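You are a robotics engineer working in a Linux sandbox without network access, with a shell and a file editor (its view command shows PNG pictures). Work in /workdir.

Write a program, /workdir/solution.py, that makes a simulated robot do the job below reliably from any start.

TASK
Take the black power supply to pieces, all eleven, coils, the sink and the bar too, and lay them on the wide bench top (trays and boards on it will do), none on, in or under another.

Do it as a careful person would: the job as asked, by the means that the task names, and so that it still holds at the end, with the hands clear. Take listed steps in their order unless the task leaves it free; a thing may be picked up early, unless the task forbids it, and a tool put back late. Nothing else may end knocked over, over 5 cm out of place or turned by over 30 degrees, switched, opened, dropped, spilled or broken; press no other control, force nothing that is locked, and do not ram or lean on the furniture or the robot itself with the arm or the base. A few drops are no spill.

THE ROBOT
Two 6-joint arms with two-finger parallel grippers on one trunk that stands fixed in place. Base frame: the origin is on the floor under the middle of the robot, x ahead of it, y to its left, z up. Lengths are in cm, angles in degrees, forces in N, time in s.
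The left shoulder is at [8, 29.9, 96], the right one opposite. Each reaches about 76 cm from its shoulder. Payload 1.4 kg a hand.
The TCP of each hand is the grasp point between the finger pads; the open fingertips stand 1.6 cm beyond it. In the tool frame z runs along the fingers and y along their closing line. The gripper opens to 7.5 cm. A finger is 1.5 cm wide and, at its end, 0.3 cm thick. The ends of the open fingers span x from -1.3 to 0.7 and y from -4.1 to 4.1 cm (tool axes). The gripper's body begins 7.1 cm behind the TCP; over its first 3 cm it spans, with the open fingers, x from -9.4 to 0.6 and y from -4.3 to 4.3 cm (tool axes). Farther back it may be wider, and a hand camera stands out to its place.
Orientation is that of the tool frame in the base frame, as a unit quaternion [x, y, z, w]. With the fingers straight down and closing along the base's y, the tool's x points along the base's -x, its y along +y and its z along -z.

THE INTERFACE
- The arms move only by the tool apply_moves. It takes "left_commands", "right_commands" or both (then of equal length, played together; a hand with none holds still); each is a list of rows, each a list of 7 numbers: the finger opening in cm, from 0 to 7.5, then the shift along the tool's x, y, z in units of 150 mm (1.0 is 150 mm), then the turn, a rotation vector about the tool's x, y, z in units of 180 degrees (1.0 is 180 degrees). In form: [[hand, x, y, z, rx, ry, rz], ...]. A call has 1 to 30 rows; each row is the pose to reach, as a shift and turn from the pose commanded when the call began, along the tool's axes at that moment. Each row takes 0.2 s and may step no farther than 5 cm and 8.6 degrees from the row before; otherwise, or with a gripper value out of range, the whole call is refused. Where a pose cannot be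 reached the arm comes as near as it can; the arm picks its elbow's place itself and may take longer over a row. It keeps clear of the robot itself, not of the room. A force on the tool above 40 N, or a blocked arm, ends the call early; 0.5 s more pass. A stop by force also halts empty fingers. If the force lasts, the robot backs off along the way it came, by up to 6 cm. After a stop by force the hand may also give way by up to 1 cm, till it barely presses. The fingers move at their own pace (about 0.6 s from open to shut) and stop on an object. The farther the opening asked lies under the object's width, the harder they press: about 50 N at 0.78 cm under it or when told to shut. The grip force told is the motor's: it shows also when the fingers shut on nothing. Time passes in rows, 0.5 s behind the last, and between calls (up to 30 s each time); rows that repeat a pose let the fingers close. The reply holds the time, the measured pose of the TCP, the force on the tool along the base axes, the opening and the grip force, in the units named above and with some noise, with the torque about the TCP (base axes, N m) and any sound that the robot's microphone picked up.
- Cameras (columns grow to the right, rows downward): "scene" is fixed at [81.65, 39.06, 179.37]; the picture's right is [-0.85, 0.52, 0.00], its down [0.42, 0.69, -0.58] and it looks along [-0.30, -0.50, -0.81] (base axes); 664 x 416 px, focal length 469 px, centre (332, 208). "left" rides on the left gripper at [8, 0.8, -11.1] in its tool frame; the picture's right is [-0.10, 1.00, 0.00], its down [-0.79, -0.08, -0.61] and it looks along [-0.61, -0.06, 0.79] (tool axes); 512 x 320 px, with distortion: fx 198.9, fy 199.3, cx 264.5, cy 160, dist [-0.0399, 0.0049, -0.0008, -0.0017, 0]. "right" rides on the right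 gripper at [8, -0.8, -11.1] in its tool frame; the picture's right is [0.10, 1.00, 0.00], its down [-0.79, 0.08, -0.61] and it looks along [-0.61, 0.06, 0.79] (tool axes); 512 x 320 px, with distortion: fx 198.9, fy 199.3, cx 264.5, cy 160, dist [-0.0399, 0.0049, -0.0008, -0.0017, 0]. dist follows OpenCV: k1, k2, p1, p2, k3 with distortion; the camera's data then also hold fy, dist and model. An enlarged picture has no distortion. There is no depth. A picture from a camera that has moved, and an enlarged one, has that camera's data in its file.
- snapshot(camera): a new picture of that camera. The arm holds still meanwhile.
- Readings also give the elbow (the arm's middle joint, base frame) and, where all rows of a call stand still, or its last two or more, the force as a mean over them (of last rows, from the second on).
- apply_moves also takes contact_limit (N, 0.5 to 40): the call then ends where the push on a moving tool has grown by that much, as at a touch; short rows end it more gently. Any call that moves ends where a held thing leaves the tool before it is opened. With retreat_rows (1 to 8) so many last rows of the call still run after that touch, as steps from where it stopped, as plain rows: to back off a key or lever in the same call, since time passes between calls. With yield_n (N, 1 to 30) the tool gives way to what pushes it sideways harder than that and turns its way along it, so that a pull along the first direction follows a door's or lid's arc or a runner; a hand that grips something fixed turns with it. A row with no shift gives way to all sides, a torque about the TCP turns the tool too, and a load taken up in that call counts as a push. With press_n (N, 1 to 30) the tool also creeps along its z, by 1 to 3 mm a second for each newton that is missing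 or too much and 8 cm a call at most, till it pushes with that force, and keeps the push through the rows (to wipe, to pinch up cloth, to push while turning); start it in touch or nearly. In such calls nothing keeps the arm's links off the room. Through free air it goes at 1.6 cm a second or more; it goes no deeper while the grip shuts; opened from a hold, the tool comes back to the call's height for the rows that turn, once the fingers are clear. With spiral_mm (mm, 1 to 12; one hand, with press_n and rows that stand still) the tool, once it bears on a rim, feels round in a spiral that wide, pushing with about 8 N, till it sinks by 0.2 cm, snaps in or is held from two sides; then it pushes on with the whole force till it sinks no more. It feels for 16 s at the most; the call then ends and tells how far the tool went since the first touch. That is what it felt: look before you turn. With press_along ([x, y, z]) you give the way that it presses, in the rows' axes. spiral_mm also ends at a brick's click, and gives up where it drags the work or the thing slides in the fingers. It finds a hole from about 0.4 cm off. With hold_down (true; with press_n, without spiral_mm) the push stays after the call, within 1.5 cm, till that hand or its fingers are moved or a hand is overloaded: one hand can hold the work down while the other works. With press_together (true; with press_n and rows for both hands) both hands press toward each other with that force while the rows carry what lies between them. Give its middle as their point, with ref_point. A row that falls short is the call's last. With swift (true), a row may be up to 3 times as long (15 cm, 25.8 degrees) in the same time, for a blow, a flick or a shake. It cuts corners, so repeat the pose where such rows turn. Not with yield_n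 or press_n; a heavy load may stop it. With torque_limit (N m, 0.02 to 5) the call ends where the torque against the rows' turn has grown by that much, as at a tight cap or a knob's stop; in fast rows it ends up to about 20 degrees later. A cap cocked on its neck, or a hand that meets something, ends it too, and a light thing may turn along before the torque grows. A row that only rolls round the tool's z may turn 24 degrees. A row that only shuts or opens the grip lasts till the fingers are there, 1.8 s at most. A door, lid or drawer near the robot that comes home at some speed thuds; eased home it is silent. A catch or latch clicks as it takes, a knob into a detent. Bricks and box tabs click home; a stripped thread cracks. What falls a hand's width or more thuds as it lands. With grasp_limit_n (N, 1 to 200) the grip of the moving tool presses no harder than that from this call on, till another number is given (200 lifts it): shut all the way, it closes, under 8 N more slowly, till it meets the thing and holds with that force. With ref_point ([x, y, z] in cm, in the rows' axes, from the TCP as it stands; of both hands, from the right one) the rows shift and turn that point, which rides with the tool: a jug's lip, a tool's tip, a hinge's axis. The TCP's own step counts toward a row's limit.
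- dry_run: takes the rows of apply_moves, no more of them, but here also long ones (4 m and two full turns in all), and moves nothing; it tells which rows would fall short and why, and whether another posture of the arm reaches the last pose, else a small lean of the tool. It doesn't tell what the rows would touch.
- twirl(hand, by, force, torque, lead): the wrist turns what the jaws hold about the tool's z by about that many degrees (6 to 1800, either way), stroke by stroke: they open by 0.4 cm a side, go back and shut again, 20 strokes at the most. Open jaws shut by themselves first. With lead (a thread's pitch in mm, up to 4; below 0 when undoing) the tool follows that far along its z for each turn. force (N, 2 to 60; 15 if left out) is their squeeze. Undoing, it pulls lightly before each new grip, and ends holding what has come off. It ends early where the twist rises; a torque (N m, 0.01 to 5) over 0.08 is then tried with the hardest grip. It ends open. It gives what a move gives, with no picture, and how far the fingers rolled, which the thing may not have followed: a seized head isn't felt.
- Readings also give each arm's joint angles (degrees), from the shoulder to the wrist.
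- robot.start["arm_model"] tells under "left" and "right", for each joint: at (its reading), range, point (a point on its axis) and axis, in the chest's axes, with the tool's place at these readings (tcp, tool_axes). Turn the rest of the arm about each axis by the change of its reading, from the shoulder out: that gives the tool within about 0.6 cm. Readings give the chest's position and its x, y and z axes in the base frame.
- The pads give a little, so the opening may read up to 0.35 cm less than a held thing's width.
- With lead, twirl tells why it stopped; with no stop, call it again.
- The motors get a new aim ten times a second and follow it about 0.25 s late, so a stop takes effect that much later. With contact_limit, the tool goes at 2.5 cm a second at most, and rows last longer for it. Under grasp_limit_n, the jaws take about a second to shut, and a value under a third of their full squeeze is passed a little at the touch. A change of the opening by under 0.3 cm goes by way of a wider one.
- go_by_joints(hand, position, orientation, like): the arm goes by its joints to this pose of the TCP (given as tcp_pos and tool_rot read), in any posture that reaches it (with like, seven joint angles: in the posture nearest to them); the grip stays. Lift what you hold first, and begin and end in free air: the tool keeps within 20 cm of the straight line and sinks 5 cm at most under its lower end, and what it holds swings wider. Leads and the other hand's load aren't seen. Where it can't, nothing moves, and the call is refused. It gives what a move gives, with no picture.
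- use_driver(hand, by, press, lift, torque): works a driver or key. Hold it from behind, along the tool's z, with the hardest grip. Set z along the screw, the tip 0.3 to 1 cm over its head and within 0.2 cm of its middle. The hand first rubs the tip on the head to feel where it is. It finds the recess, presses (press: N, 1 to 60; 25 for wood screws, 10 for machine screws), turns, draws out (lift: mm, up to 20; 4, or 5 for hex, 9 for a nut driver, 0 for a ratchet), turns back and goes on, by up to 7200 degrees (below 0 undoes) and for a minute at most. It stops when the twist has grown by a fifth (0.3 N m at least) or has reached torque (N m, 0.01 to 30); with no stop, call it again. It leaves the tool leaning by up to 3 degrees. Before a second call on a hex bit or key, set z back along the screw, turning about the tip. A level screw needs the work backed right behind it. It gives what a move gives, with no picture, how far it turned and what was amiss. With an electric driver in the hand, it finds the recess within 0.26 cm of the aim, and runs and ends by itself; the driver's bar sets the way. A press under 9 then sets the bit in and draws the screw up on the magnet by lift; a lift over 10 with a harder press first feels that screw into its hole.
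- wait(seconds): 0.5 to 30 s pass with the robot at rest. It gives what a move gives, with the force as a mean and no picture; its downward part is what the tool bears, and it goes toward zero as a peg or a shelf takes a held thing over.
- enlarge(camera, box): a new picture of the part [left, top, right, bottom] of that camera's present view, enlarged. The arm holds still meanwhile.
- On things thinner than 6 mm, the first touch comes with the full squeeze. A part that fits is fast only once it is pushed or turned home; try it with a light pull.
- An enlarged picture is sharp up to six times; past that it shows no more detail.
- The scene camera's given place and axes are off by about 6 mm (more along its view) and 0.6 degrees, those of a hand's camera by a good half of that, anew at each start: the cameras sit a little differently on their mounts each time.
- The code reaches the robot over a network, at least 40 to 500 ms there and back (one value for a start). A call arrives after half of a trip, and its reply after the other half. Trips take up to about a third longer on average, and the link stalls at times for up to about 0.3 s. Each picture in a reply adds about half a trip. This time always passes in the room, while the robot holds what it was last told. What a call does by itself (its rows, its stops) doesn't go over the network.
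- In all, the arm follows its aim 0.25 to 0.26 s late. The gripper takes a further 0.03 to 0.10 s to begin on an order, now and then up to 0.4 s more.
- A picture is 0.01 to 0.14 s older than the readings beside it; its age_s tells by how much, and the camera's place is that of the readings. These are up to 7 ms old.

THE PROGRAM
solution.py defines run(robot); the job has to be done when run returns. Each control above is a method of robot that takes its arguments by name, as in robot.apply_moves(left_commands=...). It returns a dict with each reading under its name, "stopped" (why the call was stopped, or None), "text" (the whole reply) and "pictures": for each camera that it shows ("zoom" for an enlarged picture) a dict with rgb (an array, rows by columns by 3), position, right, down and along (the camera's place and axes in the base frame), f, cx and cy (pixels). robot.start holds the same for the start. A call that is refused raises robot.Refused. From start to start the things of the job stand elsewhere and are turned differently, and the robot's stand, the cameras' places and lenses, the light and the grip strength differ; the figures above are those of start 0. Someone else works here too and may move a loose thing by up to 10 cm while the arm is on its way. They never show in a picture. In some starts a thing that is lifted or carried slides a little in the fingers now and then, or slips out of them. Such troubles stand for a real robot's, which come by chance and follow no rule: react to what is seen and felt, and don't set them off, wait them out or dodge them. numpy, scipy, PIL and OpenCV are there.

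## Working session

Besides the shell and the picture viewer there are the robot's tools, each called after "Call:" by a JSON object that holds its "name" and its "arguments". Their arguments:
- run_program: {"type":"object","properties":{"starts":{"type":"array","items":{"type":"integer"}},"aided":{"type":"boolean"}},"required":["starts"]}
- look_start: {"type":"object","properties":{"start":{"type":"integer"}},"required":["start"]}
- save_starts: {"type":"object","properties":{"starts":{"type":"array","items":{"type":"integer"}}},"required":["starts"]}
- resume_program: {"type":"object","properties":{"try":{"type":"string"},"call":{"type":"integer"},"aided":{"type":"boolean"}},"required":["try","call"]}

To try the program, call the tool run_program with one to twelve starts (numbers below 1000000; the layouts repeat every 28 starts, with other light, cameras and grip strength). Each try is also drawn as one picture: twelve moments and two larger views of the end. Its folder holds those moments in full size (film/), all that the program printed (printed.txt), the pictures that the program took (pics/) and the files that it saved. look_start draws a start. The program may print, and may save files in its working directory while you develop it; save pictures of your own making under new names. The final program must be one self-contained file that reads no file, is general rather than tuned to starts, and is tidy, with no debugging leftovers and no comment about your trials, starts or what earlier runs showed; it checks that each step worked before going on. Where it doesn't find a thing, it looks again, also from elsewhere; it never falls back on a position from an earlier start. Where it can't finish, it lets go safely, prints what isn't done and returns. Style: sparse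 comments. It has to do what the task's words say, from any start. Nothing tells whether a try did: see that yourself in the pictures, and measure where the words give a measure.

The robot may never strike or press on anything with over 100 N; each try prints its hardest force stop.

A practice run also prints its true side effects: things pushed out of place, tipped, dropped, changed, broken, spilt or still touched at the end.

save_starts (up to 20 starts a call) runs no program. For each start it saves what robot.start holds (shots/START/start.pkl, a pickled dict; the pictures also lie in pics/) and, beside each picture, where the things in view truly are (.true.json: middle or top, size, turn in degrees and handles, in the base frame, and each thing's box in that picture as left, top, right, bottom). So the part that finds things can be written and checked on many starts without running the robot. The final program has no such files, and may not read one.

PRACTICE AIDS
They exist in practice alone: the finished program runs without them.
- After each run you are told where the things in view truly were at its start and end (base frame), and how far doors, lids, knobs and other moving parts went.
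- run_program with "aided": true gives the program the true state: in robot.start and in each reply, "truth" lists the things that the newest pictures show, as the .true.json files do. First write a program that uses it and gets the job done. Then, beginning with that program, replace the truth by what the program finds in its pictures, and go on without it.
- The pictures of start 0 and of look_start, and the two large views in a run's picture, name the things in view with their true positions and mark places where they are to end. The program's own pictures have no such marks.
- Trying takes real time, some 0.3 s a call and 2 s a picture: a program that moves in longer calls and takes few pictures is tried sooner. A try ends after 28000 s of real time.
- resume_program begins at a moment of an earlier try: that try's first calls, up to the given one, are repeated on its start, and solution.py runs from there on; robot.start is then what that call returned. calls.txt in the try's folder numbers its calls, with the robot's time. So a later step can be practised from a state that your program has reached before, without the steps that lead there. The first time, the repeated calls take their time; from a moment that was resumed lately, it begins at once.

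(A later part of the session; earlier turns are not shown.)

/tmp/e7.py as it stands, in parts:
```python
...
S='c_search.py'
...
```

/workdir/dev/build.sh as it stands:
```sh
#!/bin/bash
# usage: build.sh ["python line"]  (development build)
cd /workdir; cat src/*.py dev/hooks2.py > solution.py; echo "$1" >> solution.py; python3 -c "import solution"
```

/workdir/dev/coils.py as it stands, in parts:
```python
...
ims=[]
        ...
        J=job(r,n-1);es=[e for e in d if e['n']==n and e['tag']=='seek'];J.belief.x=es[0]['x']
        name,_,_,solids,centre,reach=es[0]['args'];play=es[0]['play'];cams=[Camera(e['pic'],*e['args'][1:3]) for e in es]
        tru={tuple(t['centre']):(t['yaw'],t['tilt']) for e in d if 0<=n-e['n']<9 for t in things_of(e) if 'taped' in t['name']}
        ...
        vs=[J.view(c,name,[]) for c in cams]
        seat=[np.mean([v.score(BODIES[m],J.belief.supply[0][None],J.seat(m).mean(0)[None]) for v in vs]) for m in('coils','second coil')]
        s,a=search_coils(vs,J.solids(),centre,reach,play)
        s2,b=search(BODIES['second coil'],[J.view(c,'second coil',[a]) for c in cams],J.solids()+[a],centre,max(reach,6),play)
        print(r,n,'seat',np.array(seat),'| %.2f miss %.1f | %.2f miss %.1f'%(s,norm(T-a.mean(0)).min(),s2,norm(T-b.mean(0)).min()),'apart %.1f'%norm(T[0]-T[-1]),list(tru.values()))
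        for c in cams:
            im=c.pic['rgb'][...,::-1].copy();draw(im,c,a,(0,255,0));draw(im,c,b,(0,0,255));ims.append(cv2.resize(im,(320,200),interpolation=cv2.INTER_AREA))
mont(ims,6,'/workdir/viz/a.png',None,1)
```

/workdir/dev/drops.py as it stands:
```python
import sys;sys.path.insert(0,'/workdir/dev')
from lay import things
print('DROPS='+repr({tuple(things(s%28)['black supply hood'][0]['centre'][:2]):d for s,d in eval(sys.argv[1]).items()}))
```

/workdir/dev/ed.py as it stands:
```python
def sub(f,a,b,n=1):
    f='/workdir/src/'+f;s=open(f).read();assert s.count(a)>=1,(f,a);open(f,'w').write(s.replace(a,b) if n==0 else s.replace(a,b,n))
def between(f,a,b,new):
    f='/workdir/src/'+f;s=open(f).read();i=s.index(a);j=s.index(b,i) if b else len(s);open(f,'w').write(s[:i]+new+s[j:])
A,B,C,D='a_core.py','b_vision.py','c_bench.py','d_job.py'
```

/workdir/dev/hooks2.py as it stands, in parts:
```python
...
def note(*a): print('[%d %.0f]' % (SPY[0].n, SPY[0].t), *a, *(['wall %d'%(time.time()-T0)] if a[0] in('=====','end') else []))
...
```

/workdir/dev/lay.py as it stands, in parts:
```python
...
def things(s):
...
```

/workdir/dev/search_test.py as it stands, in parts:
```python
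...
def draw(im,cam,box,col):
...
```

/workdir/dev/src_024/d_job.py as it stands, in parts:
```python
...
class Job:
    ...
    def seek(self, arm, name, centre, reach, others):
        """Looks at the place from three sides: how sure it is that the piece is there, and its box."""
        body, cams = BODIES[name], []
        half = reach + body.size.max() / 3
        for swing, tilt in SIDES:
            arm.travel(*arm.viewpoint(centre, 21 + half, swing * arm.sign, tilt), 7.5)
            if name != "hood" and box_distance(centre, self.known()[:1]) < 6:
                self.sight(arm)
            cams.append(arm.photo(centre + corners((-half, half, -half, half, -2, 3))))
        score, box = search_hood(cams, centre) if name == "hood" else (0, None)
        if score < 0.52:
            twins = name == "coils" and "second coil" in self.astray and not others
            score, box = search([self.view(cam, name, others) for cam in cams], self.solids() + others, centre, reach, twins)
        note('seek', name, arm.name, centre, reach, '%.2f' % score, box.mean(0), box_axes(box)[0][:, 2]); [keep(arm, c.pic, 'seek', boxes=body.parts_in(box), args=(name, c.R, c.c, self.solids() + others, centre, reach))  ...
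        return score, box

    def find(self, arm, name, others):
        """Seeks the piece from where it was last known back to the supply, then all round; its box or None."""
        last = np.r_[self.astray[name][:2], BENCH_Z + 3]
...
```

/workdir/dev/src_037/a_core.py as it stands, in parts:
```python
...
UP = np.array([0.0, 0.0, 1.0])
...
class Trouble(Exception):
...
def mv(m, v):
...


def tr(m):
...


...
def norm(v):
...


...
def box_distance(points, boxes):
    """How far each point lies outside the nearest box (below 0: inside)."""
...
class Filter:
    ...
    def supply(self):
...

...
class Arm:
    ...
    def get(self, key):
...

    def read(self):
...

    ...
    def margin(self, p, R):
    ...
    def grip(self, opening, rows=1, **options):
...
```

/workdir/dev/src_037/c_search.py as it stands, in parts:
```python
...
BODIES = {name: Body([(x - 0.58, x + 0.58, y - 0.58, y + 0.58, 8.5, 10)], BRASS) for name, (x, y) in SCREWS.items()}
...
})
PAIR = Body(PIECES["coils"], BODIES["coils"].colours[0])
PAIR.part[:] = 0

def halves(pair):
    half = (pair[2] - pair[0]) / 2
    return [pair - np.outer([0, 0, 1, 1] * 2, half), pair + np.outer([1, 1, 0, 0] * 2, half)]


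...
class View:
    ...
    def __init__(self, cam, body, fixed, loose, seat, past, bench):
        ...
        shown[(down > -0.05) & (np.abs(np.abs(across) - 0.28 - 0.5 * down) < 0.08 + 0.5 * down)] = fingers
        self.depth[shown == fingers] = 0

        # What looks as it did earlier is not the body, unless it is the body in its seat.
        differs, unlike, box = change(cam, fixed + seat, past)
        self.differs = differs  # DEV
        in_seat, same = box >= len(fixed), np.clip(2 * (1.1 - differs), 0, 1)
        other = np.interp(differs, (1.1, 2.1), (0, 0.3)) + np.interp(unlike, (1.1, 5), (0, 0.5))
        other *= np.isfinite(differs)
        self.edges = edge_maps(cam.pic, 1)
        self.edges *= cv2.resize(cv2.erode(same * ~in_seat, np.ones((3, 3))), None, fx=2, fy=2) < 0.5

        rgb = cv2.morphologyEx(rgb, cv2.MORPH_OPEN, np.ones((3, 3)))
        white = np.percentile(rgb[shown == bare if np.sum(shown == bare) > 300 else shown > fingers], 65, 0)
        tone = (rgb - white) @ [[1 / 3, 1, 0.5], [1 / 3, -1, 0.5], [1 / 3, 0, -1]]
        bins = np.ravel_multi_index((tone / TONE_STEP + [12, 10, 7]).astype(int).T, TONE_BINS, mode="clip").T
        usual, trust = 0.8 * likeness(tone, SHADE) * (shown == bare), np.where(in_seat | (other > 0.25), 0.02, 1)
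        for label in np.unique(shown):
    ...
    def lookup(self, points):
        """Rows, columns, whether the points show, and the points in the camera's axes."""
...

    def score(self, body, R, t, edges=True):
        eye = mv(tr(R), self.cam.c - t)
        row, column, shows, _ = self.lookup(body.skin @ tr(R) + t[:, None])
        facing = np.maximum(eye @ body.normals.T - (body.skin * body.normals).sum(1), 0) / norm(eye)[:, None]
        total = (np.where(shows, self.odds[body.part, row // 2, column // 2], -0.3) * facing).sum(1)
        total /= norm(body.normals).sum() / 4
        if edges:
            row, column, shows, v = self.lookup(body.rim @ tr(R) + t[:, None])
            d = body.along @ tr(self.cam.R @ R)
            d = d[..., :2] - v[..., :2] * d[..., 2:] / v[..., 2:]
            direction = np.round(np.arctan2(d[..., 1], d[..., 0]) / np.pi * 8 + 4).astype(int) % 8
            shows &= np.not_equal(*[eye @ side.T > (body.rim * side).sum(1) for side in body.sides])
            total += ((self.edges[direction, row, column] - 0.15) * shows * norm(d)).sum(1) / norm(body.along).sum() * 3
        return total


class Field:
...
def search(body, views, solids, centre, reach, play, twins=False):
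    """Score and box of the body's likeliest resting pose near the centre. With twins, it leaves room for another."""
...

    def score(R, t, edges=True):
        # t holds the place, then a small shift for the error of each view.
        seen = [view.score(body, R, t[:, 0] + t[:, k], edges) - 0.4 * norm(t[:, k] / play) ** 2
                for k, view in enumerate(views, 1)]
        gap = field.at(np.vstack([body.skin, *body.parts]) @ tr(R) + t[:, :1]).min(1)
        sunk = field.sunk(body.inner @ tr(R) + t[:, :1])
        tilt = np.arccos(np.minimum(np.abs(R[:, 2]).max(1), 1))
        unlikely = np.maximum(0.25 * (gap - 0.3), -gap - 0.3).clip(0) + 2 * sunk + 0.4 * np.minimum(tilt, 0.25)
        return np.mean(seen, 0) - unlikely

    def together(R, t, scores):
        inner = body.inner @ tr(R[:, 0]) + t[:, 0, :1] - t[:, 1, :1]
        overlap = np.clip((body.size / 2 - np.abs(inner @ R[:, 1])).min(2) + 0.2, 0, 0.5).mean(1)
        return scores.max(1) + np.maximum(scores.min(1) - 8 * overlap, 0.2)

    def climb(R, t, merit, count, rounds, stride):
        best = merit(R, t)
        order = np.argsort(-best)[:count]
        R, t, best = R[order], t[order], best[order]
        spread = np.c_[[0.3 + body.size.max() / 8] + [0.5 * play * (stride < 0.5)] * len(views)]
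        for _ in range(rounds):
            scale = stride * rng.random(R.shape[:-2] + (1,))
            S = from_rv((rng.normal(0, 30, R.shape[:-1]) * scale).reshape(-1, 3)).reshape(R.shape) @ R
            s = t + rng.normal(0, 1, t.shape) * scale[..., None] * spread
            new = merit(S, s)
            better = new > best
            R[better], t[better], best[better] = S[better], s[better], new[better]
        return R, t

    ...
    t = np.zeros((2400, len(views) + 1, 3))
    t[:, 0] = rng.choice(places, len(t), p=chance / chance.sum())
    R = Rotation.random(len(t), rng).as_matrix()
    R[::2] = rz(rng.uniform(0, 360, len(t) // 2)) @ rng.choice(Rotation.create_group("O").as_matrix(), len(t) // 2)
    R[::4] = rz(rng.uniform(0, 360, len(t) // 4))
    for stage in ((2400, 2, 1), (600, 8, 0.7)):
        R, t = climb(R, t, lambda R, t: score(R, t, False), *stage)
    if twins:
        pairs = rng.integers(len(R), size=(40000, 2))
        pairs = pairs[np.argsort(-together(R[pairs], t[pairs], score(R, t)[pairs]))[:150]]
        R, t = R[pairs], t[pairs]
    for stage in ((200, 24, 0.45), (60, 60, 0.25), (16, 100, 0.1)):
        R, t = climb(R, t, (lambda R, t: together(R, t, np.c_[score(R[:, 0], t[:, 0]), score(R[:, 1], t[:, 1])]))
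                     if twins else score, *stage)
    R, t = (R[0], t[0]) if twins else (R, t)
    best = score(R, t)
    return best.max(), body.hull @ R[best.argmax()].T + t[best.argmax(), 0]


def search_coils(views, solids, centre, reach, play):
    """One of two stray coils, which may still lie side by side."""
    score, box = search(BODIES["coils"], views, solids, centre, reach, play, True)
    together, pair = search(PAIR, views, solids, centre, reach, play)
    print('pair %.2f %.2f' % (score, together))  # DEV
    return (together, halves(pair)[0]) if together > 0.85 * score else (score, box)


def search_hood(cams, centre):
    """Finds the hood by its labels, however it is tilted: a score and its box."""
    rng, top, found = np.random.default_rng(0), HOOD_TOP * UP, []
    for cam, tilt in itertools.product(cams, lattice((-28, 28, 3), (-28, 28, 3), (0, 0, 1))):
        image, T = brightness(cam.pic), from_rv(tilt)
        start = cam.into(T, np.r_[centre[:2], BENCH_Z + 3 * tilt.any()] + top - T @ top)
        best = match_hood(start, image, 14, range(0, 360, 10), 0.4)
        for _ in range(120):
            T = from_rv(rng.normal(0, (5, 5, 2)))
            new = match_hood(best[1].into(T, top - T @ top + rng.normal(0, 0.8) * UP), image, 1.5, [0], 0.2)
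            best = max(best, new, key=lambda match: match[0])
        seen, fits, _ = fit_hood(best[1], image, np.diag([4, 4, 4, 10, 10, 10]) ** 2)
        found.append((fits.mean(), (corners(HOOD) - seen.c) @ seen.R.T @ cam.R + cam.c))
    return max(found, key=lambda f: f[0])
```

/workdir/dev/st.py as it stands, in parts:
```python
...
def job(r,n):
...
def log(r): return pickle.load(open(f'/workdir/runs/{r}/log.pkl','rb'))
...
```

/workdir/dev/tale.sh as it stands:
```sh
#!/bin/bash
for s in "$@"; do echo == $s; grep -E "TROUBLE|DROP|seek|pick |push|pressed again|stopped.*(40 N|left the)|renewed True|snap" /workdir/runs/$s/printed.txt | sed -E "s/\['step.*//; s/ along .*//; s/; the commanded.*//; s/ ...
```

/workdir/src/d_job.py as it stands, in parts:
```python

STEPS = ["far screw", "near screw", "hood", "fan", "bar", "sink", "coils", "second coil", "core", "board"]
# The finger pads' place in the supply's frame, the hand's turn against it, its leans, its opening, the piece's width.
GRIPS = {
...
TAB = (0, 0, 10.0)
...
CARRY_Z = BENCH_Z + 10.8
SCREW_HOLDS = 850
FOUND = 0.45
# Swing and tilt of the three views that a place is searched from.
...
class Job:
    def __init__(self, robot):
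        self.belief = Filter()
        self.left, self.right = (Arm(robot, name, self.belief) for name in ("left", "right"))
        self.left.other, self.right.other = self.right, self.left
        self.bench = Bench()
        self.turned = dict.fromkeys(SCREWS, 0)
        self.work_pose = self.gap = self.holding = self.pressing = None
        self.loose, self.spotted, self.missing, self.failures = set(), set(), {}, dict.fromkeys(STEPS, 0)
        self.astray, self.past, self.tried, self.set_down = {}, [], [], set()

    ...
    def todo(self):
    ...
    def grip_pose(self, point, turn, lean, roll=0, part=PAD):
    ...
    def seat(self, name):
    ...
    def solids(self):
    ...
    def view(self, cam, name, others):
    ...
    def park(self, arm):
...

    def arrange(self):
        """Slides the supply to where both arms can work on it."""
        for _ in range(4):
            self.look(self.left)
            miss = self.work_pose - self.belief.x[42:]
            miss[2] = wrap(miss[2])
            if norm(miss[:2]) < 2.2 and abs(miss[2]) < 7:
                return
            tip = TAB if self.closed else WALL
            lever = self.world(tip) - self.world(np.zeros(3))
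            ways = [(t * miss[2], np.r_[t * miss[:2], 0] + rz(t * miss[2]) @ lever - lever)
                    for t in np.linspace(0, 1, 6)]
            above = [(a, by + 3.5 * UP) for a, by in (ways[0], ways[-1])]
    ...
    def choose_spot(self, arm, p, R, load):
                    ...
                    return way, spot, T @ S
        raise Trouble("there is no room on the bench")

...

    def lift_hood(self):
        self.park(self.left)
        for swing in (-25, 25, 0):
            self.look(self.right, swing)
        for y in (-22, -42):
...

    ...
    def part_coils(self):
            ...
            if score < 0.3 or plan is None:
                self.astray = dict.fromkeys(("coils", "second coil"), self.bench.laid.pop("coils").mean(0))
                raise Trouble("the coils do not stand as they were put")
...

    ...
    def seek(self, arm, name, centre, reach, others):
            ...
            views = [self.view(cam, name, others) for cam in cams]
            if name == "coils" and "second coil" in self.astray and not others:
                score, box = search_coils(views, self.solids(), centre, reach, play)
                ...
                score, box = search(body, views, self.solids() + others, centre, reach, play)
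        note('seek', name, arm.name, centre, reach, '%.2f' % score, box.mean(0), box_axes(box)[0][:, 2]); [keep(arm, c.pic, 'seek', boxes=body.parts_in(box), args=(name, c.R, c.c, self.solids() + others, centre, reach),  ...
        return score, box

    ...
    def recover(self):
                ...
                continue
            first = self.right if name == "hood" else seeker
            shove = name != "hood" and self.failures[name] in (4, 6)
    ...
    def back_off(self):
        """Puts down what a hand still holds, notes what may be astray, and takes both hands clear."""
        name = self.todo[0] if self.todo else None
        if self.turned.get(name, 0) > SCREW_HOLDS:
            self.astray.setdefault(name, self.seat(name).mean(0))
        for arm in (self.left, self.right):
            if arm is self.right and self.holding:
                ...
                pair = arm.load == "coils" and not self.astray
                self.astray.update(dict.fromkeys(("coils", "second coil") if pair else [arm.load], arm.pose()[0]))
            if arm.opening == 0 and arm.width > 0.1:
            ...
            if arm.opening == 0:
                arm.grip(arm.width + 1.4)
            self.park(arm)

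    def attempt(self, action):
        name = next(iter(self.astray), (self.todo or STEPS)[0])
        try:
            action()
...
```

View /workdir/viz/a.png

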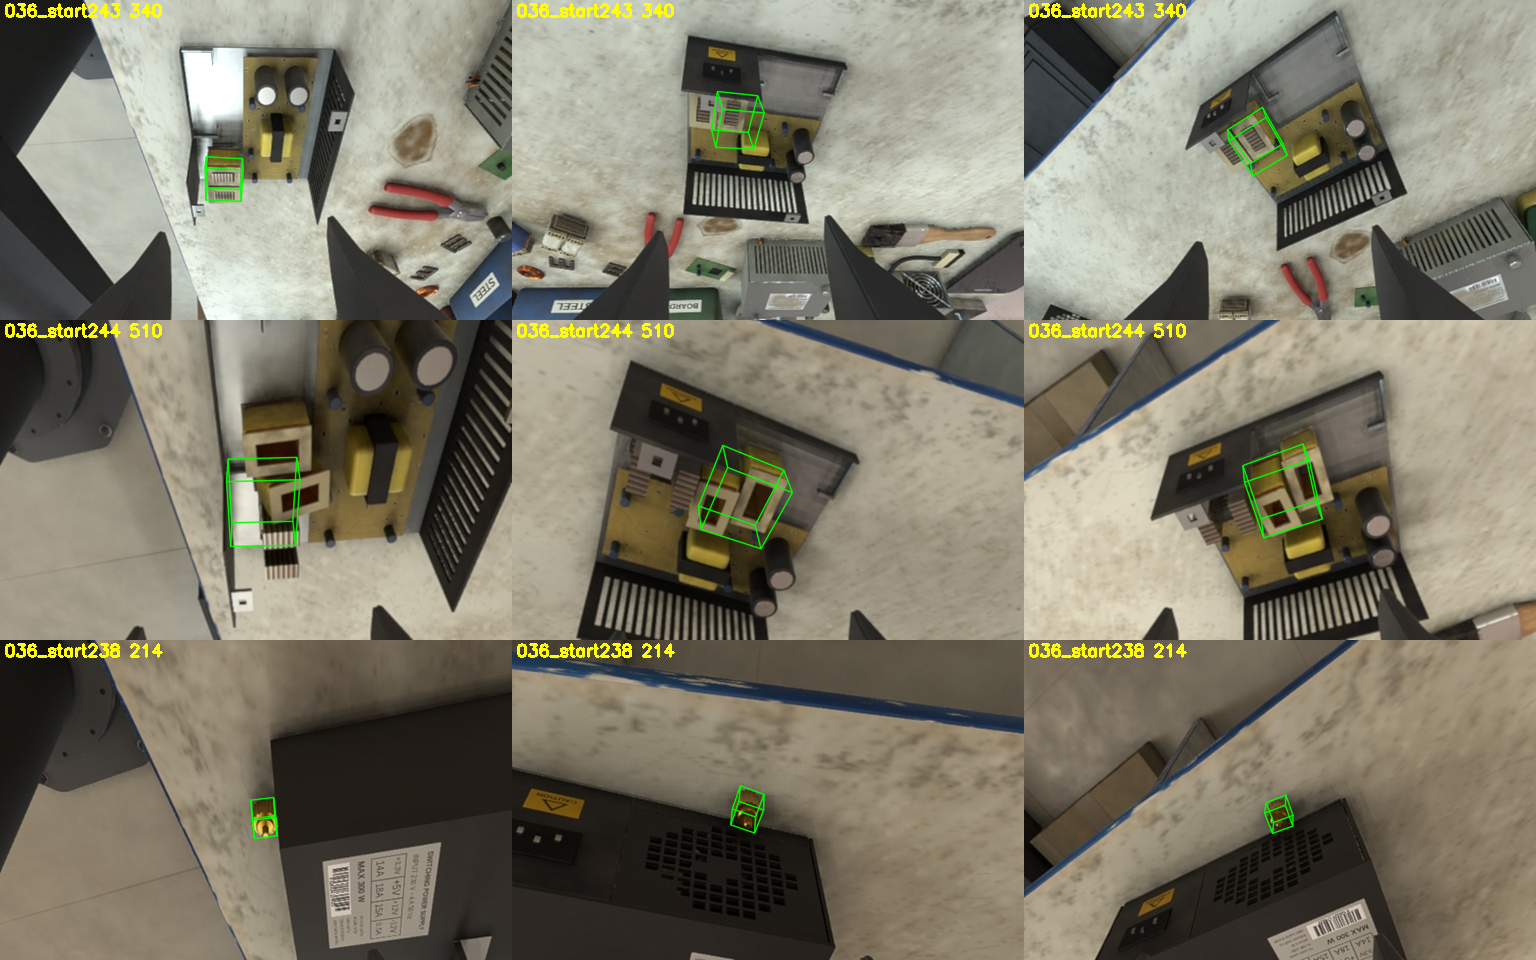

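```bash
cd /workdir; python3 - <<'E'
import sys;sys.path.insert(0,'dev')
from ed import *
sub('c_search.py',"        other *= np.isfinite(differs)\n","        other *= np.isfinite(differs) & (shown < len(fixed))\n")
s=open('dev/coils.py').read()
s=s.replace("for v in vs]) for m in","for v in [J.view(c,m,[J.seat('coils')]*(m!='coils' and '243' in r)) for c in cams]]) for m in")
open('dev/coils.py','w').write(s)
E
dev/build.sh ""; time python3 dev/coils.py 036_start243 036_start244:0:2 035_start224 035_start226 2>&1
```

```text
pair -0.09 -0.08
036_start243 340 seat [0.5  0.12] | -0.09 miss 2.9 | -0.28 miss 2.2 apart 2.5 [(-96.0, 0), (-95.0, 0)]
pair 1.64 1.65
036_start244 375 seat [-0.45 -0.68] | 1.65 miss 0.8 | 0.37 miss 2.1 apart 2.9 [(-90.0, 0), (-97.0, 20)]
pair 1.75 1.69
036_start244 450 seat [-0.43 -0.64] | 1.69 miss 1.9 | 0.21 miss 0.9 apart 2.6 [(-94.0, 0), (-93.0, 15)]
pair 1.63 1.31
035_start224 296 seat [-0.46 -0.29] | 1.63 miss 0.3 | 0.79 miss 0.1 apart 3.2 [(-60.0, 90), (39.0, 90)]
pair 1.93 1.66
035_start226 292 seat [-0.97 -0.77] | 1.66 miss 2.5 | 0.63 miss 1.0 apart 3.9 [(-95.0, 23), (-108.0, 0)]
real	2m7.509s
user	2m17.838s
sys	0m1.434s
```

View /workdir/viz/a.png

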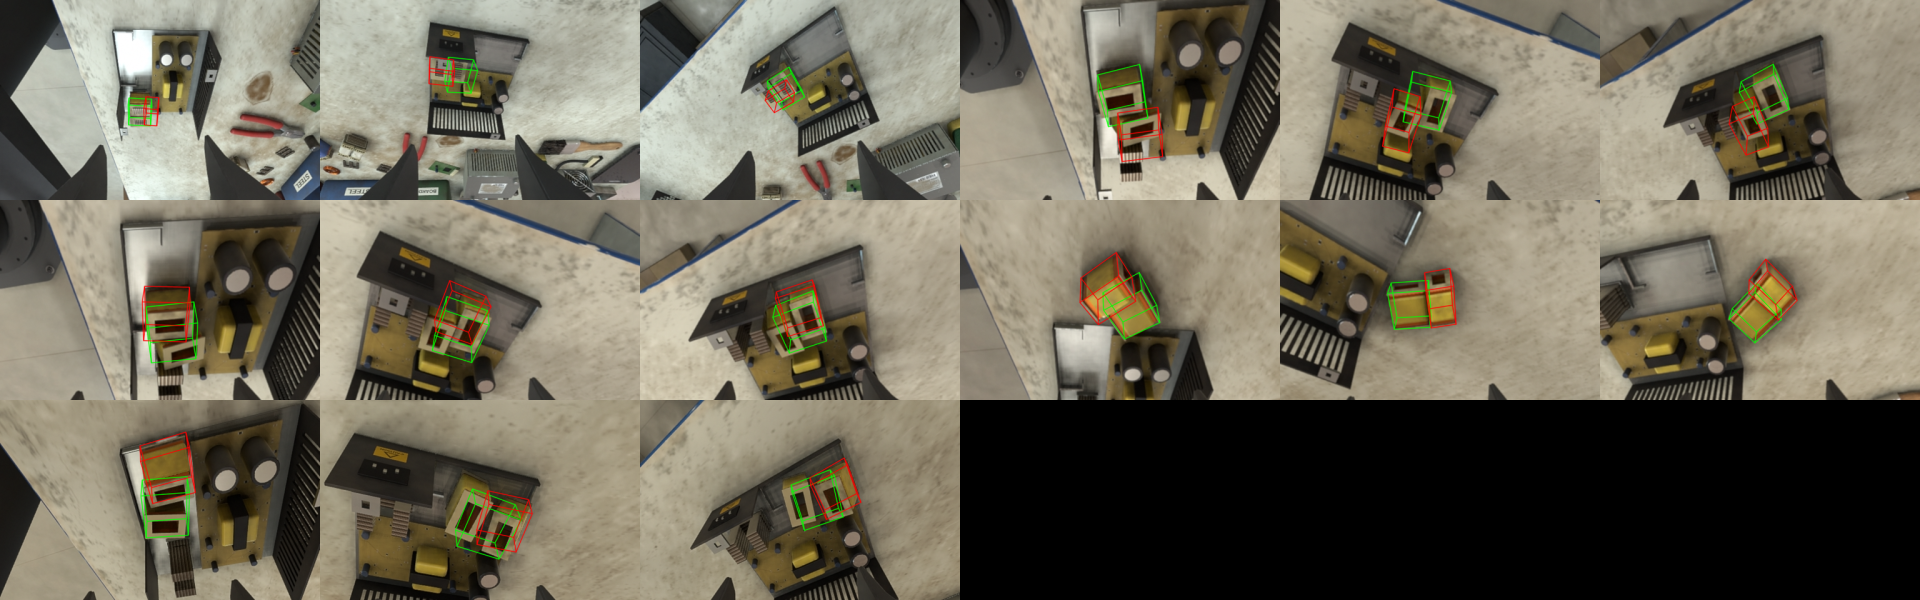

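```bash
cd /workdir; cp src/c_search.py dev/c_search_pre_twin.py; python3 - <<'E'
import sys;sys.path.insert(0,'dev')
from ed import *
F='c_search.py'
sub(F,'''    def score(self, body, R, t, edges=True):
        eye = mv(tr(R), self.cam.c - t)
        row, column, shows, _ = self.lookup(body.skin @ tr(R) + t[:, None])
        facing = np.maximum(eye @ body.normals.T - (body.skin * body.normals).sum(1), 0) / norm(eye)[:, None]
''','''    def behind(self, v, body, R, t):
        """Whether the body, at R and t, hides these points, given in the camera's axes."""
        c, d = mv(tr(R), t - self.cam.c)[:, None], v @ (self.cam.R @ R) + 1e-9
        return (c / d - np.abs(body.size / 2 / d)).max(2) < (c / d + np.abs(body.size / 2 / d)).min(2).clip(max=1)

    def score(self, body, R, t, edges=True, twin=None):
        eye = mv(tr(R), self.cam.c - t)
        row, column, shows, v = self.lookup(body.skin @ tr(R) + t[:, None])
        facing = np.maximum(eye @ body.normals.T - (body.skin * body.normals).sum(1), 0) / norm(eye)[:, None]
        if twin:
            facing *= ~self.behind(v, body, *twin)
''')
sub(F,'''            total += ((self.edges''','''            if twin:
                shows &= ~self.behind(v, body, *twin)
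            total += ((self.edges''')
sub(F,'''    def score(R, t, edges=True):
        # t holds the place, then a small shift for the error of each view.
        seen = [view.score(body, R, t[:, 0] + t[:, k], edges) - 0.4 * norm(t[:, k] / play) ** 2
                for k, view in enumerate(views, 1)]
''','''    def score(R, t, edges=True, twin=None):
        # t holds the place, then a small shift for the error of each view.
        seen = [view.score(body, R, t[:, 0] + t[:, k], edges, twin) - 0.4 * norm(t[:, k] / play) ** 2
                for k, view in enumerate(views, 1)]
''')
between(F,"    def together(R, t, scores):","    def climb",'''    def together(R, t):
        scores = np.array([score(R[:, k], t[:, k], True, (R[:, 1 - k], t[:, 1 - k, 0])) for k in (0, 1)])
        inner = body.inner @ tr(R[:, 0]) + t[:, 0, :1] - t[:, 1, :1]
        overlap = np.clip((body.size / 2 - np.abs(inner @ R[:, 1])).min(2) + 0.2, 0, 0.5).mean(1)
        return scores.max(0) + np.maximum(scores.min(0) - 8 * overlap, 0.2)

''')
between(F,"        pairs = rng.integers","    R, t = (R[0], t[0]) if twins",'''        pairs = rng.integers(len(R), size=(20000, 2))
        pairs = pairs[np.argsort(np.abs(norm(t[pairs[:, 0], 0] - t[pairs[:, 1], 0]) - body.size.mean()))[:2500]]
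        R, t = R[pairs], t[pairs]
    for stage in ((200, 24, 0.45), (60, 60, 0.25), (16, 100, 0.1)):
        R, t = climb(R, t, together if twins else score, *stage)
    if twins: print('twins', together(R[:1], t[:1]), t[0, :, 0]); globals()['TW'] = body.hull @ tr(R[0]) + t[0, :, :1]  # DEV
''')
s=open('dev/coils.py').read()
s=s.replace("ims.append(cv2.resize","[draw(im,c,x,(255,0,0)) for x in S.TW if norm((x-a).mean(0))>.01];ims.append(cv2.resize").replace("list(tru.values()))","list(tru.values()),T.round(1).tolist())")
open('dev/coils.py','w').write(s)
E
dev/build.sh ""; time python3 dev/coils.py 036_start244:0:2 035_start224 035_start226 036_start240 2>&1
```

```text
twins [2.9] [[45.28  7.94 78.42]
 [46.66  4.87 78.03]]
pair 1.81 1.65
036_start244 375 seat [-0.45 -0.68] | 1.65 miss 0.8 | 0.37 miss 2.1 apart 2.9 [(-90.0, 0), (-97.0, 20)] [[45.4, 7.9, 78.0], [46.3, 5.2, 78.6]]
twins [2.46] [[45.98  7.8  78.61]
 [46.46  5.12 78.48]]
pair 1.61 1.69
036_start244 450 seat [-0.43 -0.64] | 1.69 miss 1.9 | 0.21 miss 0.9 apart 2.6 [(-94.0, 0), (-93.0, 15)] [[46.0, 7.6, 78.0], [46.5, 5.1, 78.5]]
twins [2.67] [[43.86 14.23 77.64]
 [45.57 11.75 77.38]]
pair 1.52 1.31
035_start224 296 seat [-0.46 -0.29] | 1.31 miss 1.0 | 0.38 miss 1.2 apart 3.2 [(-60.0, 90), (39.0, 90)] [[43.7, 14.1, 77.8], [45.6, 11.6, 77.2]]
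twins [3.75] [[39.46  7.33 78.35]
 [38.04  4.01 78.33]]
pair 1.99 1.66
035_start226 292 seat [-0.97 -0.77] | 1.99 miss 0.1 | 1.81 miss 0.2 apart 3.9 [(-95.0, 23), (-108.0, 0)] [[39.4, 7.4, 78.4], [38.0, 3.8, 78.0]]
twins [1.73] [[32.6   2.29 77.33]
 [33.44  2.04 76.52]]
pair 1.53 1.12
036_start240 335 seat [-0.77 -0.55] | 1.53 miss 0.2 | -0.27 miss 10.3 apart 14.2 [(159.0, 90), (-6.0, 90)] [[32.5, 2.2, 77.2], [42.1, -8.2, 78.8]]
real	2m16.865s
user	2m30.061s
sys	0m0.664s
```

View /workdir/viz/a.png

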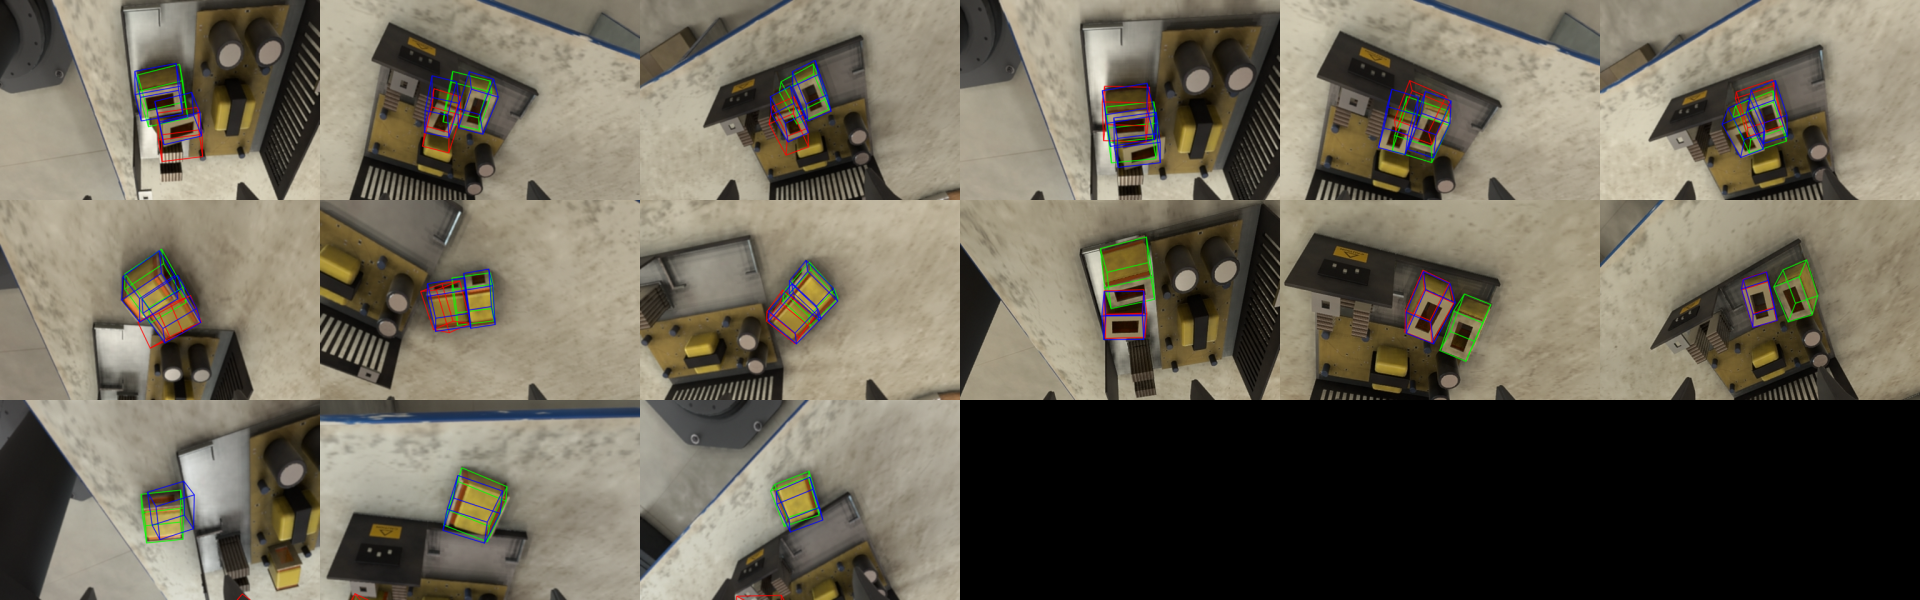

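```bash
cd /workdir; python3 - <<'E'
import sys;sys.path.insert(0,'dev')
from ed import *
F='c_search.py'
between(F,"def search_coils","def search_hood","")
between(F,"PAIR = Body","\n\ndef halves","")
between(D,'''            if name == "coils" and "second coil" in self.astray and not others:''',"        note('seek'",'''            twins, seat = name == "coils" and "second coil" in self.astray and not others, self.seat(name)
            home = np.mean([view.score(body, self.belief.supply[0][None], seat.mean(0)[None]) for view in views])
            if "coil" in name and home > -0.05:  # The search cannot thread a coil on the core.
                score, box = 1 + FOUND, seat
            else:
                score, box = search(body, views, self.solids() + others, centre, reach, play, twins)
''')
s=open('dev/coils.py').read()
s=s.replace("search_coils(vs,J.solids(),centre,reach,play)","search(BODIES['coils'],vs,J.solids(),centre,reach,play,True)").replace("es[0]['play']","es[0].get('play',.35)")
open('dev/coils.py','w').write(s)
E
grep -n "halves\|PAIR" src/*.py; dev/build.sh ""; ls runs/02[159]_start{17,26,1,14,22,9,107}/log.pkl 2>/dev/null; (python3 dev/coils.py 029_start107 2>&1 | tail -3 | cut -c1-250) & time python3 dev/coils.py 036_start244:0:2:4 035_start224 2>&1; wait
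```

```text
src/c_search.py:66:def halves(pair):
src/d_job.py:656:                 for a, b in itertools.permutations(halves(pair))]
runs/021_start1/log.pkl
runs/021_start14/log.pkl
runs/021_start17/log.pkl
runs/021_start22/log.pkl
runs/021_start26/log.pkl
    def log(r): return pickle.load(open(f'/workdir/runs/{r}/log.pkl','rb'))
                                   ~~~~^^^^^^^^^^^^^^^^^^^^^^^^^^^^^^^^^^^
FileNotFoundError: [Errno 2] No such file or directory: '/workdir/runs/029_start107/log.pkl'
twins [2.9] [[45.28  7.94 78.42]
 [46.66  4.87 78.03]]
036_start244 375 seat [-0.45 -0.68] | 1.81 miss 0.4 | 1.16 miss 0.3 apart 2.9 [(-90.0, 0), (-97.0, 20)] [[45.4, 7.9, 78.0], [46.3, 5.2, 78.6]]
twins [2.46] [[45.98  7.8  78.61]
 [46.46  5.12 78.48]]
036_start244 450 seat [-0.43 -0.64] | 1.61 miss 0.6 | 0.86 miss 0.4 apart 2.6 [(-94.0, 0), (-93.0, 15)] [[46.0, 7.6, 78.0], [46.5, 5.1, 78.5]]
twins [2.95] [[46.04  7.74 78.34]
 [46.61  5.24 78.43]]
036_start244 552 seat [-0.42 -0.67] | 1.85 miss 0.3 | 0.94 miss 0.2 apart 2.6 [(-94.0, 0), (-93.0, 15)] [[46.0, 7.7, 78.0], [46.5, 5.2, 78.5]]
twins [2.67] [[43.86 14.23 77.64]
 [45.57 11.75 77.38]]
035_start224 296 seat [-0.46 -0.29] | 1.52 miss 0.2 | 0.89 miss 0.2 apart 3.2 [(-60.0, 90), (39.0, 90)] [[43.7, 14.1, 77.8], [45.6, 11.6, 77.2]]
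real	1m34.359s
user	1m41.453s
sys	0m0.579s
```

```bash
cd /workdir; python3 - <<'E'
import sys;sys.path.insert(0,'dev')
from ed import *
between(D,'''            twins, seat = name == "coils"''',"        note('seek'",'''            twins = name == "coils" and "second coil" in self.astray and not others
            score, box = search(body, views, self.solids() + others, centre, reach, play, twins)
            for seat in map(self.seat, COILS * (name in COILS)):  # The search cannot thread a coil on the core.
                seen = np.mean([view.score(body, self.belief.supply[0][None], seat.mean(0)[None]) for view in views])
                if seen > max(score - 0.7, -0.1) and box_distance(seat.mean(0), others) > 0:
                    score, box = seen + 0.7, seat
''')
sub(D,'''STEPS = ["far screw", "near screw", "hood", "fan", "bar", "sink", "coils", "second coil", "core", "board"]
''','''COILS = ["coils", "second coil"]
STEPS = ["far screw", "near screw", "hood", "fan", "bar", "sink", *COILS, "core", "board"]
''')
sub(D,'dict.fromkeys(("coils", "second coil"), self','dict.fromkeys(COILS, self')
sub(D,'dict.fromkeys(("coils", "second coil") if pair','dict.fromkeys(COILS if pair')
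E
grep -n "def box_distance" -A12 src/*.py;  dev/tale.sh 036_start242; grep -E "=====|lay |area" runs/036_start242/printed.txt | cut -c1-110 | tr -s ' ' | tr '\n' '|'
```

```text
src/a_core.py:103:def box_distance(points, boxes):
src/a_core.py-104-    """How far each point lies outside the nearest box (below 0: inside)."""
src/a_core.py-105-    least = np.full(points.shape[:-1], 99.0)
src/a_core.py-106-    for box in boxes:
src/a_core.py-107-        axes, size = box_axes(box)
src/a_core.py-108-        d = np.abs((points - box.mean(0)) @ axes.T) - size / 2
src/a_core.py-109-        least = np.minimum(least, norm(np.maximum(d, 0)) + np.minimum(d.max(-1), 0))
src/a_core.py-110-    return least
src/a_core.py-111-
src/a_core.py-112-
src/a_core.py-113-def clearance(points, boxes):
src/a_core.py-114-    return min(points[..., 2].min() - BENCH_Z, box_distance(points, boxes).min())
src/a_core.py-115-
== 036_start242
176 seek 4 1.69 [48.45 61.77 76.56]|244 DROP fan|247 TROUBLE it slipped |264 seek 13 1.70 [51.7 19.3 80.25]|273 seek 4 1.93 [51.76 19.38 79.91]|273 pick fan left -10.4 pad|411 TROUBLE there is no room on the bench |431 seek 13 0.79 [52.07 12.08 79.35]|440 seek 4 0.83 [52.05 12.38 78.58]|440 pick core left 0.6 pad|452 TROUBLE there is no room on the bench |471 seek 13 0.41 [52.51 11.68 79.6 ]|480 seek 4 0.58 [52.34 11.89 79.93]|480 pick core left 0.7 pad|492 TROUBLE there is no room on the bench |510 seek 13 0.41 [51.82 12.61 78.41]|519 seek 4 0.66 [50.88 12.49 78.85]|519 pick core left -1.7 pad|531 TROUBLE there is no room on the bench |549 seek 13 0.35 [52.38 12.07 79.43]|558 seek 4 0.65 [51.31 12.35 78.64]|558 push core [ 0.82 -2.64 3.23] [12.82 -2.64 3.23]|579 seek 13 1.12 [49.07 8.18 77.6 ]|588 seek 4 1.02 [49.16 8.21 77.85]|588 pick core right -3.1 pad|644 DROP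 board|647 TROUBLE it slipped |663 seek 13 2.11 [55.19 9.21 78.82]|672 seek 4 2.06 [55.7 9.47 78.95]|672 pick board left 0.4 pad|
[0 0] ===== prepare [0. 0. 0.] wall 0|[20 26] area 320.0 1.8|[20 26] ===== far screw [ 54.17 22.93 -71.36] wall 28|[107 148] lay far screw [52. 64. 78.52] turn [-0. -0. 40.]|[113 163] ===== near screw [ 54.01 15.1 -97.29] wall 199|[163 246] lay near screw [48. 63. 78.72] turn [12.02 1.05 19.95]|[169 261] ===== recover [ 53.96 15.17 -97.24] ['near screw'] wall 329|[177 278] ===== hood [ 53.96 15.17 -97.24] wall 346|[204 317] lay hood [56. 52. 86.4] turn [0. 0. 0.]|[211 333] ===== fan [ 54.57 15.65 -96.19] wall 409|[254 408] ===== recover [ 54.43 15.54 -95.88] ['fan'] wall 498|[285 466] lay fan [61. 38. 84.01] turn [-48.63 -56.7 70.28]|[292 485] ===== bar [ 54.39 15.58 -96.19] wall 601|[324 536] lay bar [49. 39. 78.15] turn [0. 0. 0.]|[330 549] ===== sink [ 54.95 15.79 -98.08] wall 700|[346 574] lay sink [53. 38. 80.76] turn [-0. -0. 80.]|[352 587] ===== coils [ 54.98 15.73 -97.86] wall 764|[369 618] lay coils [50. 31. 79.02] turn [ 0. 0. 40.]|[373 629] ===== second coil [ 55.02 15.74 -97.77] wall 846|[385 647] lay second coil [56. 29. 79.8] turn [ 0. -0. -40.]|[393 662] ===== core [ 55.02 15.74 -97.77] wall 901|[421 714] ===== recover [ 55.02 15.79 -97.48] ['core'] wall 967|[461 786] ===== recover [ 54.51 16.24 -96.88] ['core'] wall 1065|[500 857] ===== recover [ 54.53 16.3 -97.13] ['core'] wall 1153|[539 928] ===== recover [ 54.52 16.35 -97.31] ['core'] wall 1244|[572 1002] ===== recover [ 54.25 16.84 -97.79] ['core'] wall 1328|[600 1057] lay core [ 57. -39. 78.74] turn [-15.5 2.85 -49.7 ]|[607 1076] ===== board [ 53.99 15.07 -97.41] wall 1430|[643 1142] lay board [50. -5. 79.54] turn [ -0.48 -12.01 9.99]|[653 1157] ===== recover [ 54.17 15.59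 -97.26] ['board'] wall 1540|[684 1213] lay board [50. -3. 80.] turn [ 5.65 -11.56 0.57]|
```

View /workdir/runs/036_start242/film.png

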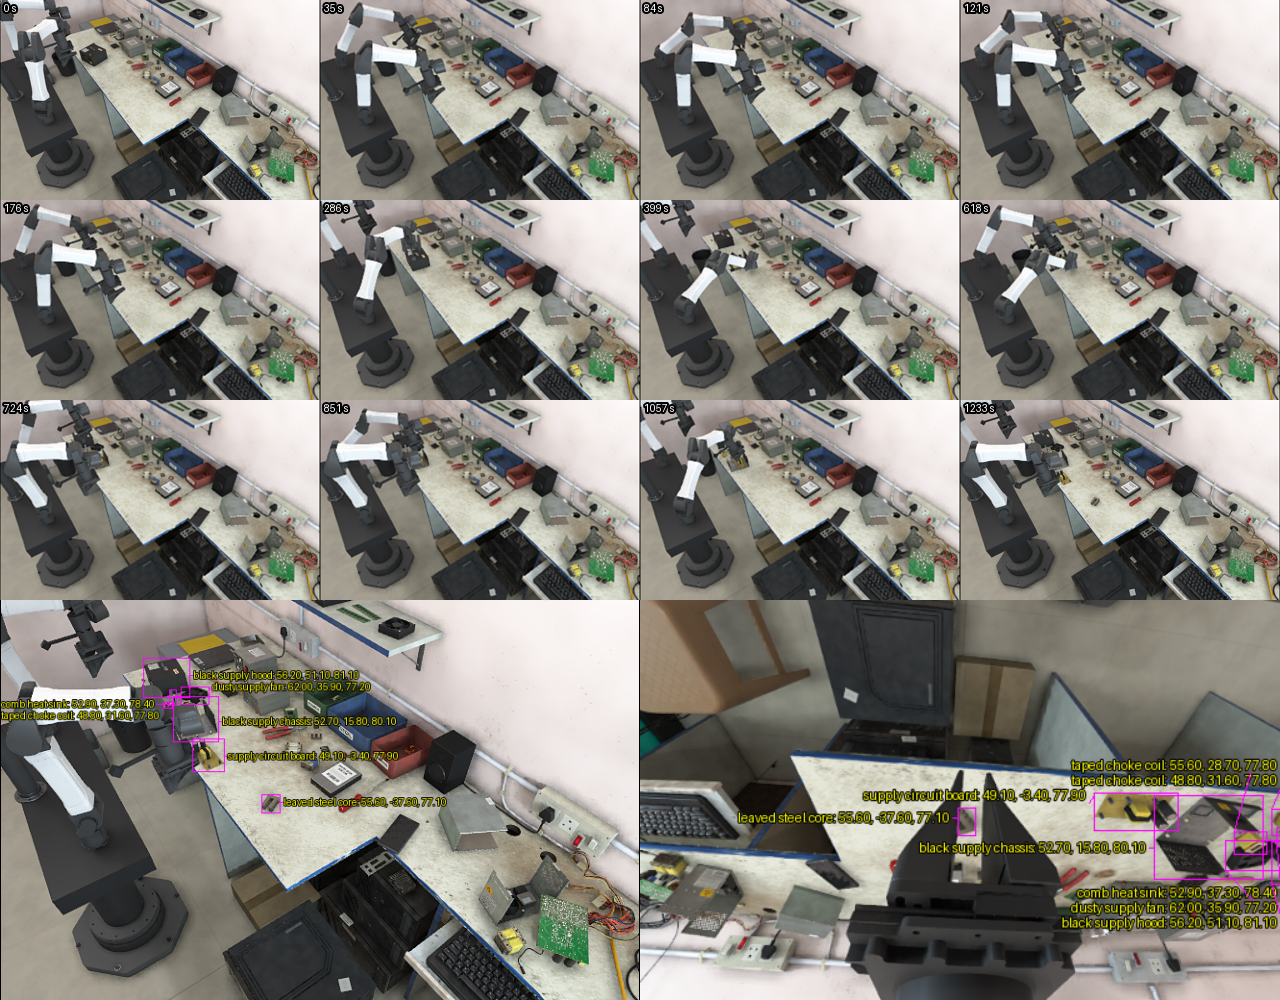

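```bash
cd /workdir; dev/build.sh ""; for f in runs/0{29,30,34,35,36}_*/printed.txt; do echo "$(echo $f | cut -c6-17) $(grep -m1 '===== hood' $f | sed -E 's/.*hood \[ *([0-9.]+) +([-0-9.]+).*/\1 \2/') $(grep -m1 -E '\] hood (left|right)' $f | sed -E 's/.*hood (left|right) .*\), (.*)\)/\1 \2/') $(grep -m1 area $f | cut -d' ' -f4)"; done | awk '$2>49' | sort -k2 -n; python3 - <<'E'
import sys;sys.path.insert(0,'dev')
from st import *
J=job('036_start242',204);x=[e for e in log('036_start242') if e['n']<190][-1]['x'];J.belief.x=x.copy();print(J.work_pose,J.bench.edge,x[42:])
for dy in (0,-2,-4,-6,-9):
    J.belief.x[43]=x[43]+dy;out=[]
    for arm in (J.right,J.left):
        best=max((arm.margin(np.array([p+k*UP for k in (0,5,11.5)]),np.array([R]*3)).min().round(1),t,l) for t in (0,90,180,270) for l in range(10,71,5) for p,R in [J.grip_pose(TAB,t,l)])
        out.append(best)
    print(dy,out)
E
```

```text
034_start216 49.97 5.06 right 180, 45 661.25
036_start244 50.03 5.67 right 90, 50 679.0
036_start241 50.23 3.96 right 90, 45 778.75
034_start213 50.34 3.91 right 90, 45 810.0
036_start246 50.68 10.45 right 180, 60 535.0
029_start106 51.1 10.52 right 180, 60 521.0
034_start218 51.27 10.59 right 180, 60 524.75
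034_start214 53.34 13.95 right 180, 70 327.0
036_start242 53.96 15.17 left 90, 25 320.0
036_start238   937.0
[ 53.8   14.34 -98.14] 43.5 [ 54.62  15.63 -96.36]
0 [(np.float64(4.2), 180, 70), (np.float64(61.7), 90, 50)]
-2 [(np.float64(12.0), 180, 70), (np.float64(59.7), 90, 50)]
-4 [(np.float64(18.0), 180, 70), (np.float64(61.0), 90, 55)]
-6 [(np.float64(22.7), 180, 70), (np.float64(61.8), 90, 55)]
-9 [(np.float64(33.9), 90, 70), (np.float64(62.9), 90, 60)]
```

```bash
cd /workdir; python3 - <<'E'
import sys;sys.path.insert(0,'dev')
from ed import *
sub(D,"    def arrange(self):","    def arrange(self, aside=0):")
sub(D,"miss = self.work_pose - self.belief.x[42:]","miss = self.work_pose + [0, aside, 0] - self.belief.x[42:]")
sub(D,'''    def lift_hood(self):
''','''    def lift_hood(self):
        if norm(self.belief.x[42:44] - [6, -30]) > HOOD_REACH:
            self.arrange(-4.5)
''')
sub(D,"SCREW_HOLDS = 850\n","HOOD_REACH = 64.5\nSCREW_HOLDS = 850\n")
sub(D,'''        name = self.todo[0] if self.todo else None
        if self.turned.get(name, 0) > SCREW_HOLDS:
            self.astray.setdefault(name, self.seat(name).mean(0))
''','')
sub(D,'''                arm.grip(arm.width + 1.4)
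            self.park(arm)
''','''                arm.grip(arm.width + 1.4)
            self.park(arm)
        name = self.todo[0] if self.todo and not self.astray else None
        if name in self.loose or self.turned.get(name, 0) > SCREW_HOLDS:
            self.astray = dict.fromkeys(COILS if name == "coils" else [name], self.seat(name).mean(0))
''')
sub(D,'''        raise Trouble("there is no room on the bench")''','''        self.crowded = arm
        raise Trouble("there is no room on the bench")''')
sub(D,"self.holding = self.pressing = None","self.holding = self.pressing = self.crowded = None")
sub(D,'''first = self.right if name == "hood" else seeker''','''first = self.crowded.other if self.crowded else self.right if name == "hood" else seeker''')
E
grep -c "" src/d_job.py; grep -h -B1 "left the tool" runs/0{14,15,16,17,18,19,20,29,30,34}_*/printed.txt 2>/dev/null | head -20 | cut -c1-150; python3 - <<'E'
import sys;sys.path.insert(0,'/workdir/dev')
from lay import things
print([(s,things(s)['black supply hood'][0]['centre'][:2]) for s in range(28)])
E
```

```text
986
[186 290] sight r score 0.73 share 0.88 surprise 17.4 [-0.24 -0.6  -0.27]
[194 301] >> stopped in row 14 (right hand): the held thing left the tool; the commanded pose is now the measured one
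--
[173 268] sight l score 0.82 share 0.70 surprise 13.9 [-0.24  0.02  0.01]
[180 278] >> stopped in row 9 (left hand): the held thing left the tool; the commanded pose is now the measured one
--
[206 311] lay fan [54.   46.   83.51] turn 80.00000000000001
[208 319] >> stopped in row 3 (left hand): the held thing left the tool; the commanded pose is now the measured one
--
[221 395] lay fan [46.  52.  83.5] turn 90.00000000000001
[223 404] >> stopped in row 2 (left hand): the held thing left the tool; the commanded pose is now the measured one
--
[45 323] w 2.41 [54.05 45.74 89.83] [(array([ 6.75, -0.64, -9.23]), -31.0, 8)]
[46 324] >> stopped in row 2 (left hand): the held thing left the tool; the commanded pose is now the measured one
--
[271 567] pick hood right -5.9 pad [-0.23 -1.46  5.06] along [ 0.41  0.41 -0.82] close [-0.9   0.31 -0.3 ] up [-0.28  0.1   0.96] 0.2 3.0
[281 599] >> stopped in row 13 (right hand): the held thing left the tool; the commanded pose is now the measured one
--
[189 310] lay hood [ 41.   -50.    86.45] turn [ -0.   0. -80.]
[190 317] >> stopped in row 27 (right hand): the held thing left the tool; the commanded pose is now the measured one
[(0, [49.2, 18.3]), (1, [43.9, 5.4]), (2, [45.1, 5.7]), (3, [44.4, -4.1]), (4, [34.6, 15.9]), (5, [40.2, 12.9]), (6, [47.5, 5.8]), (7, [40.8, 10.0]), (8, [50.9, 13.9]), (9, [52.4, 22.4]), (10, [39.7, 1.1]), (11, [44.5, 23.5]), (12, [49.9, 18.1]), (13, [46.1, 5.3]), (14, [46.4, -1.6]), (15, [48.3, -0.8]), (16, [42.8, -2.7]), (17, [49.5, 3.4]), (18, [53.8, 22.9]), (19, [44.3, 13.4]), (20, [50.1, 8.0]), (21, [56.0, 15.0]), (22, [52.6, 10.7]), (23, [39.4, 6.5]), (24, [47.7, -1.2]), (25, [54.0, 8.0]), (26, [37.7, 15.7]), (27, [37.9, 10.2])]
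```

```bash
cd /workdir; echo "{326:{'core':9},330:{'coils':1},312:{'coils':6},313:{'coils':9},314:{'coils':12},315:{'coils':15},316:{'hood':24},317:{'hood':21},319:{'hood':26,'bar':1},320:{'coils':45},329:{'coils':3},333:{'hood':17}}" > dev/d.txt; dev/build.sh "LIMIT=1800;HALT=('put off',);$(python3 dev/drops.py "$(cat dev/d.txt)")"; df -h /workdir | tail -1
```

```text
/dev/vda        252G   18G   65G  22% /
```

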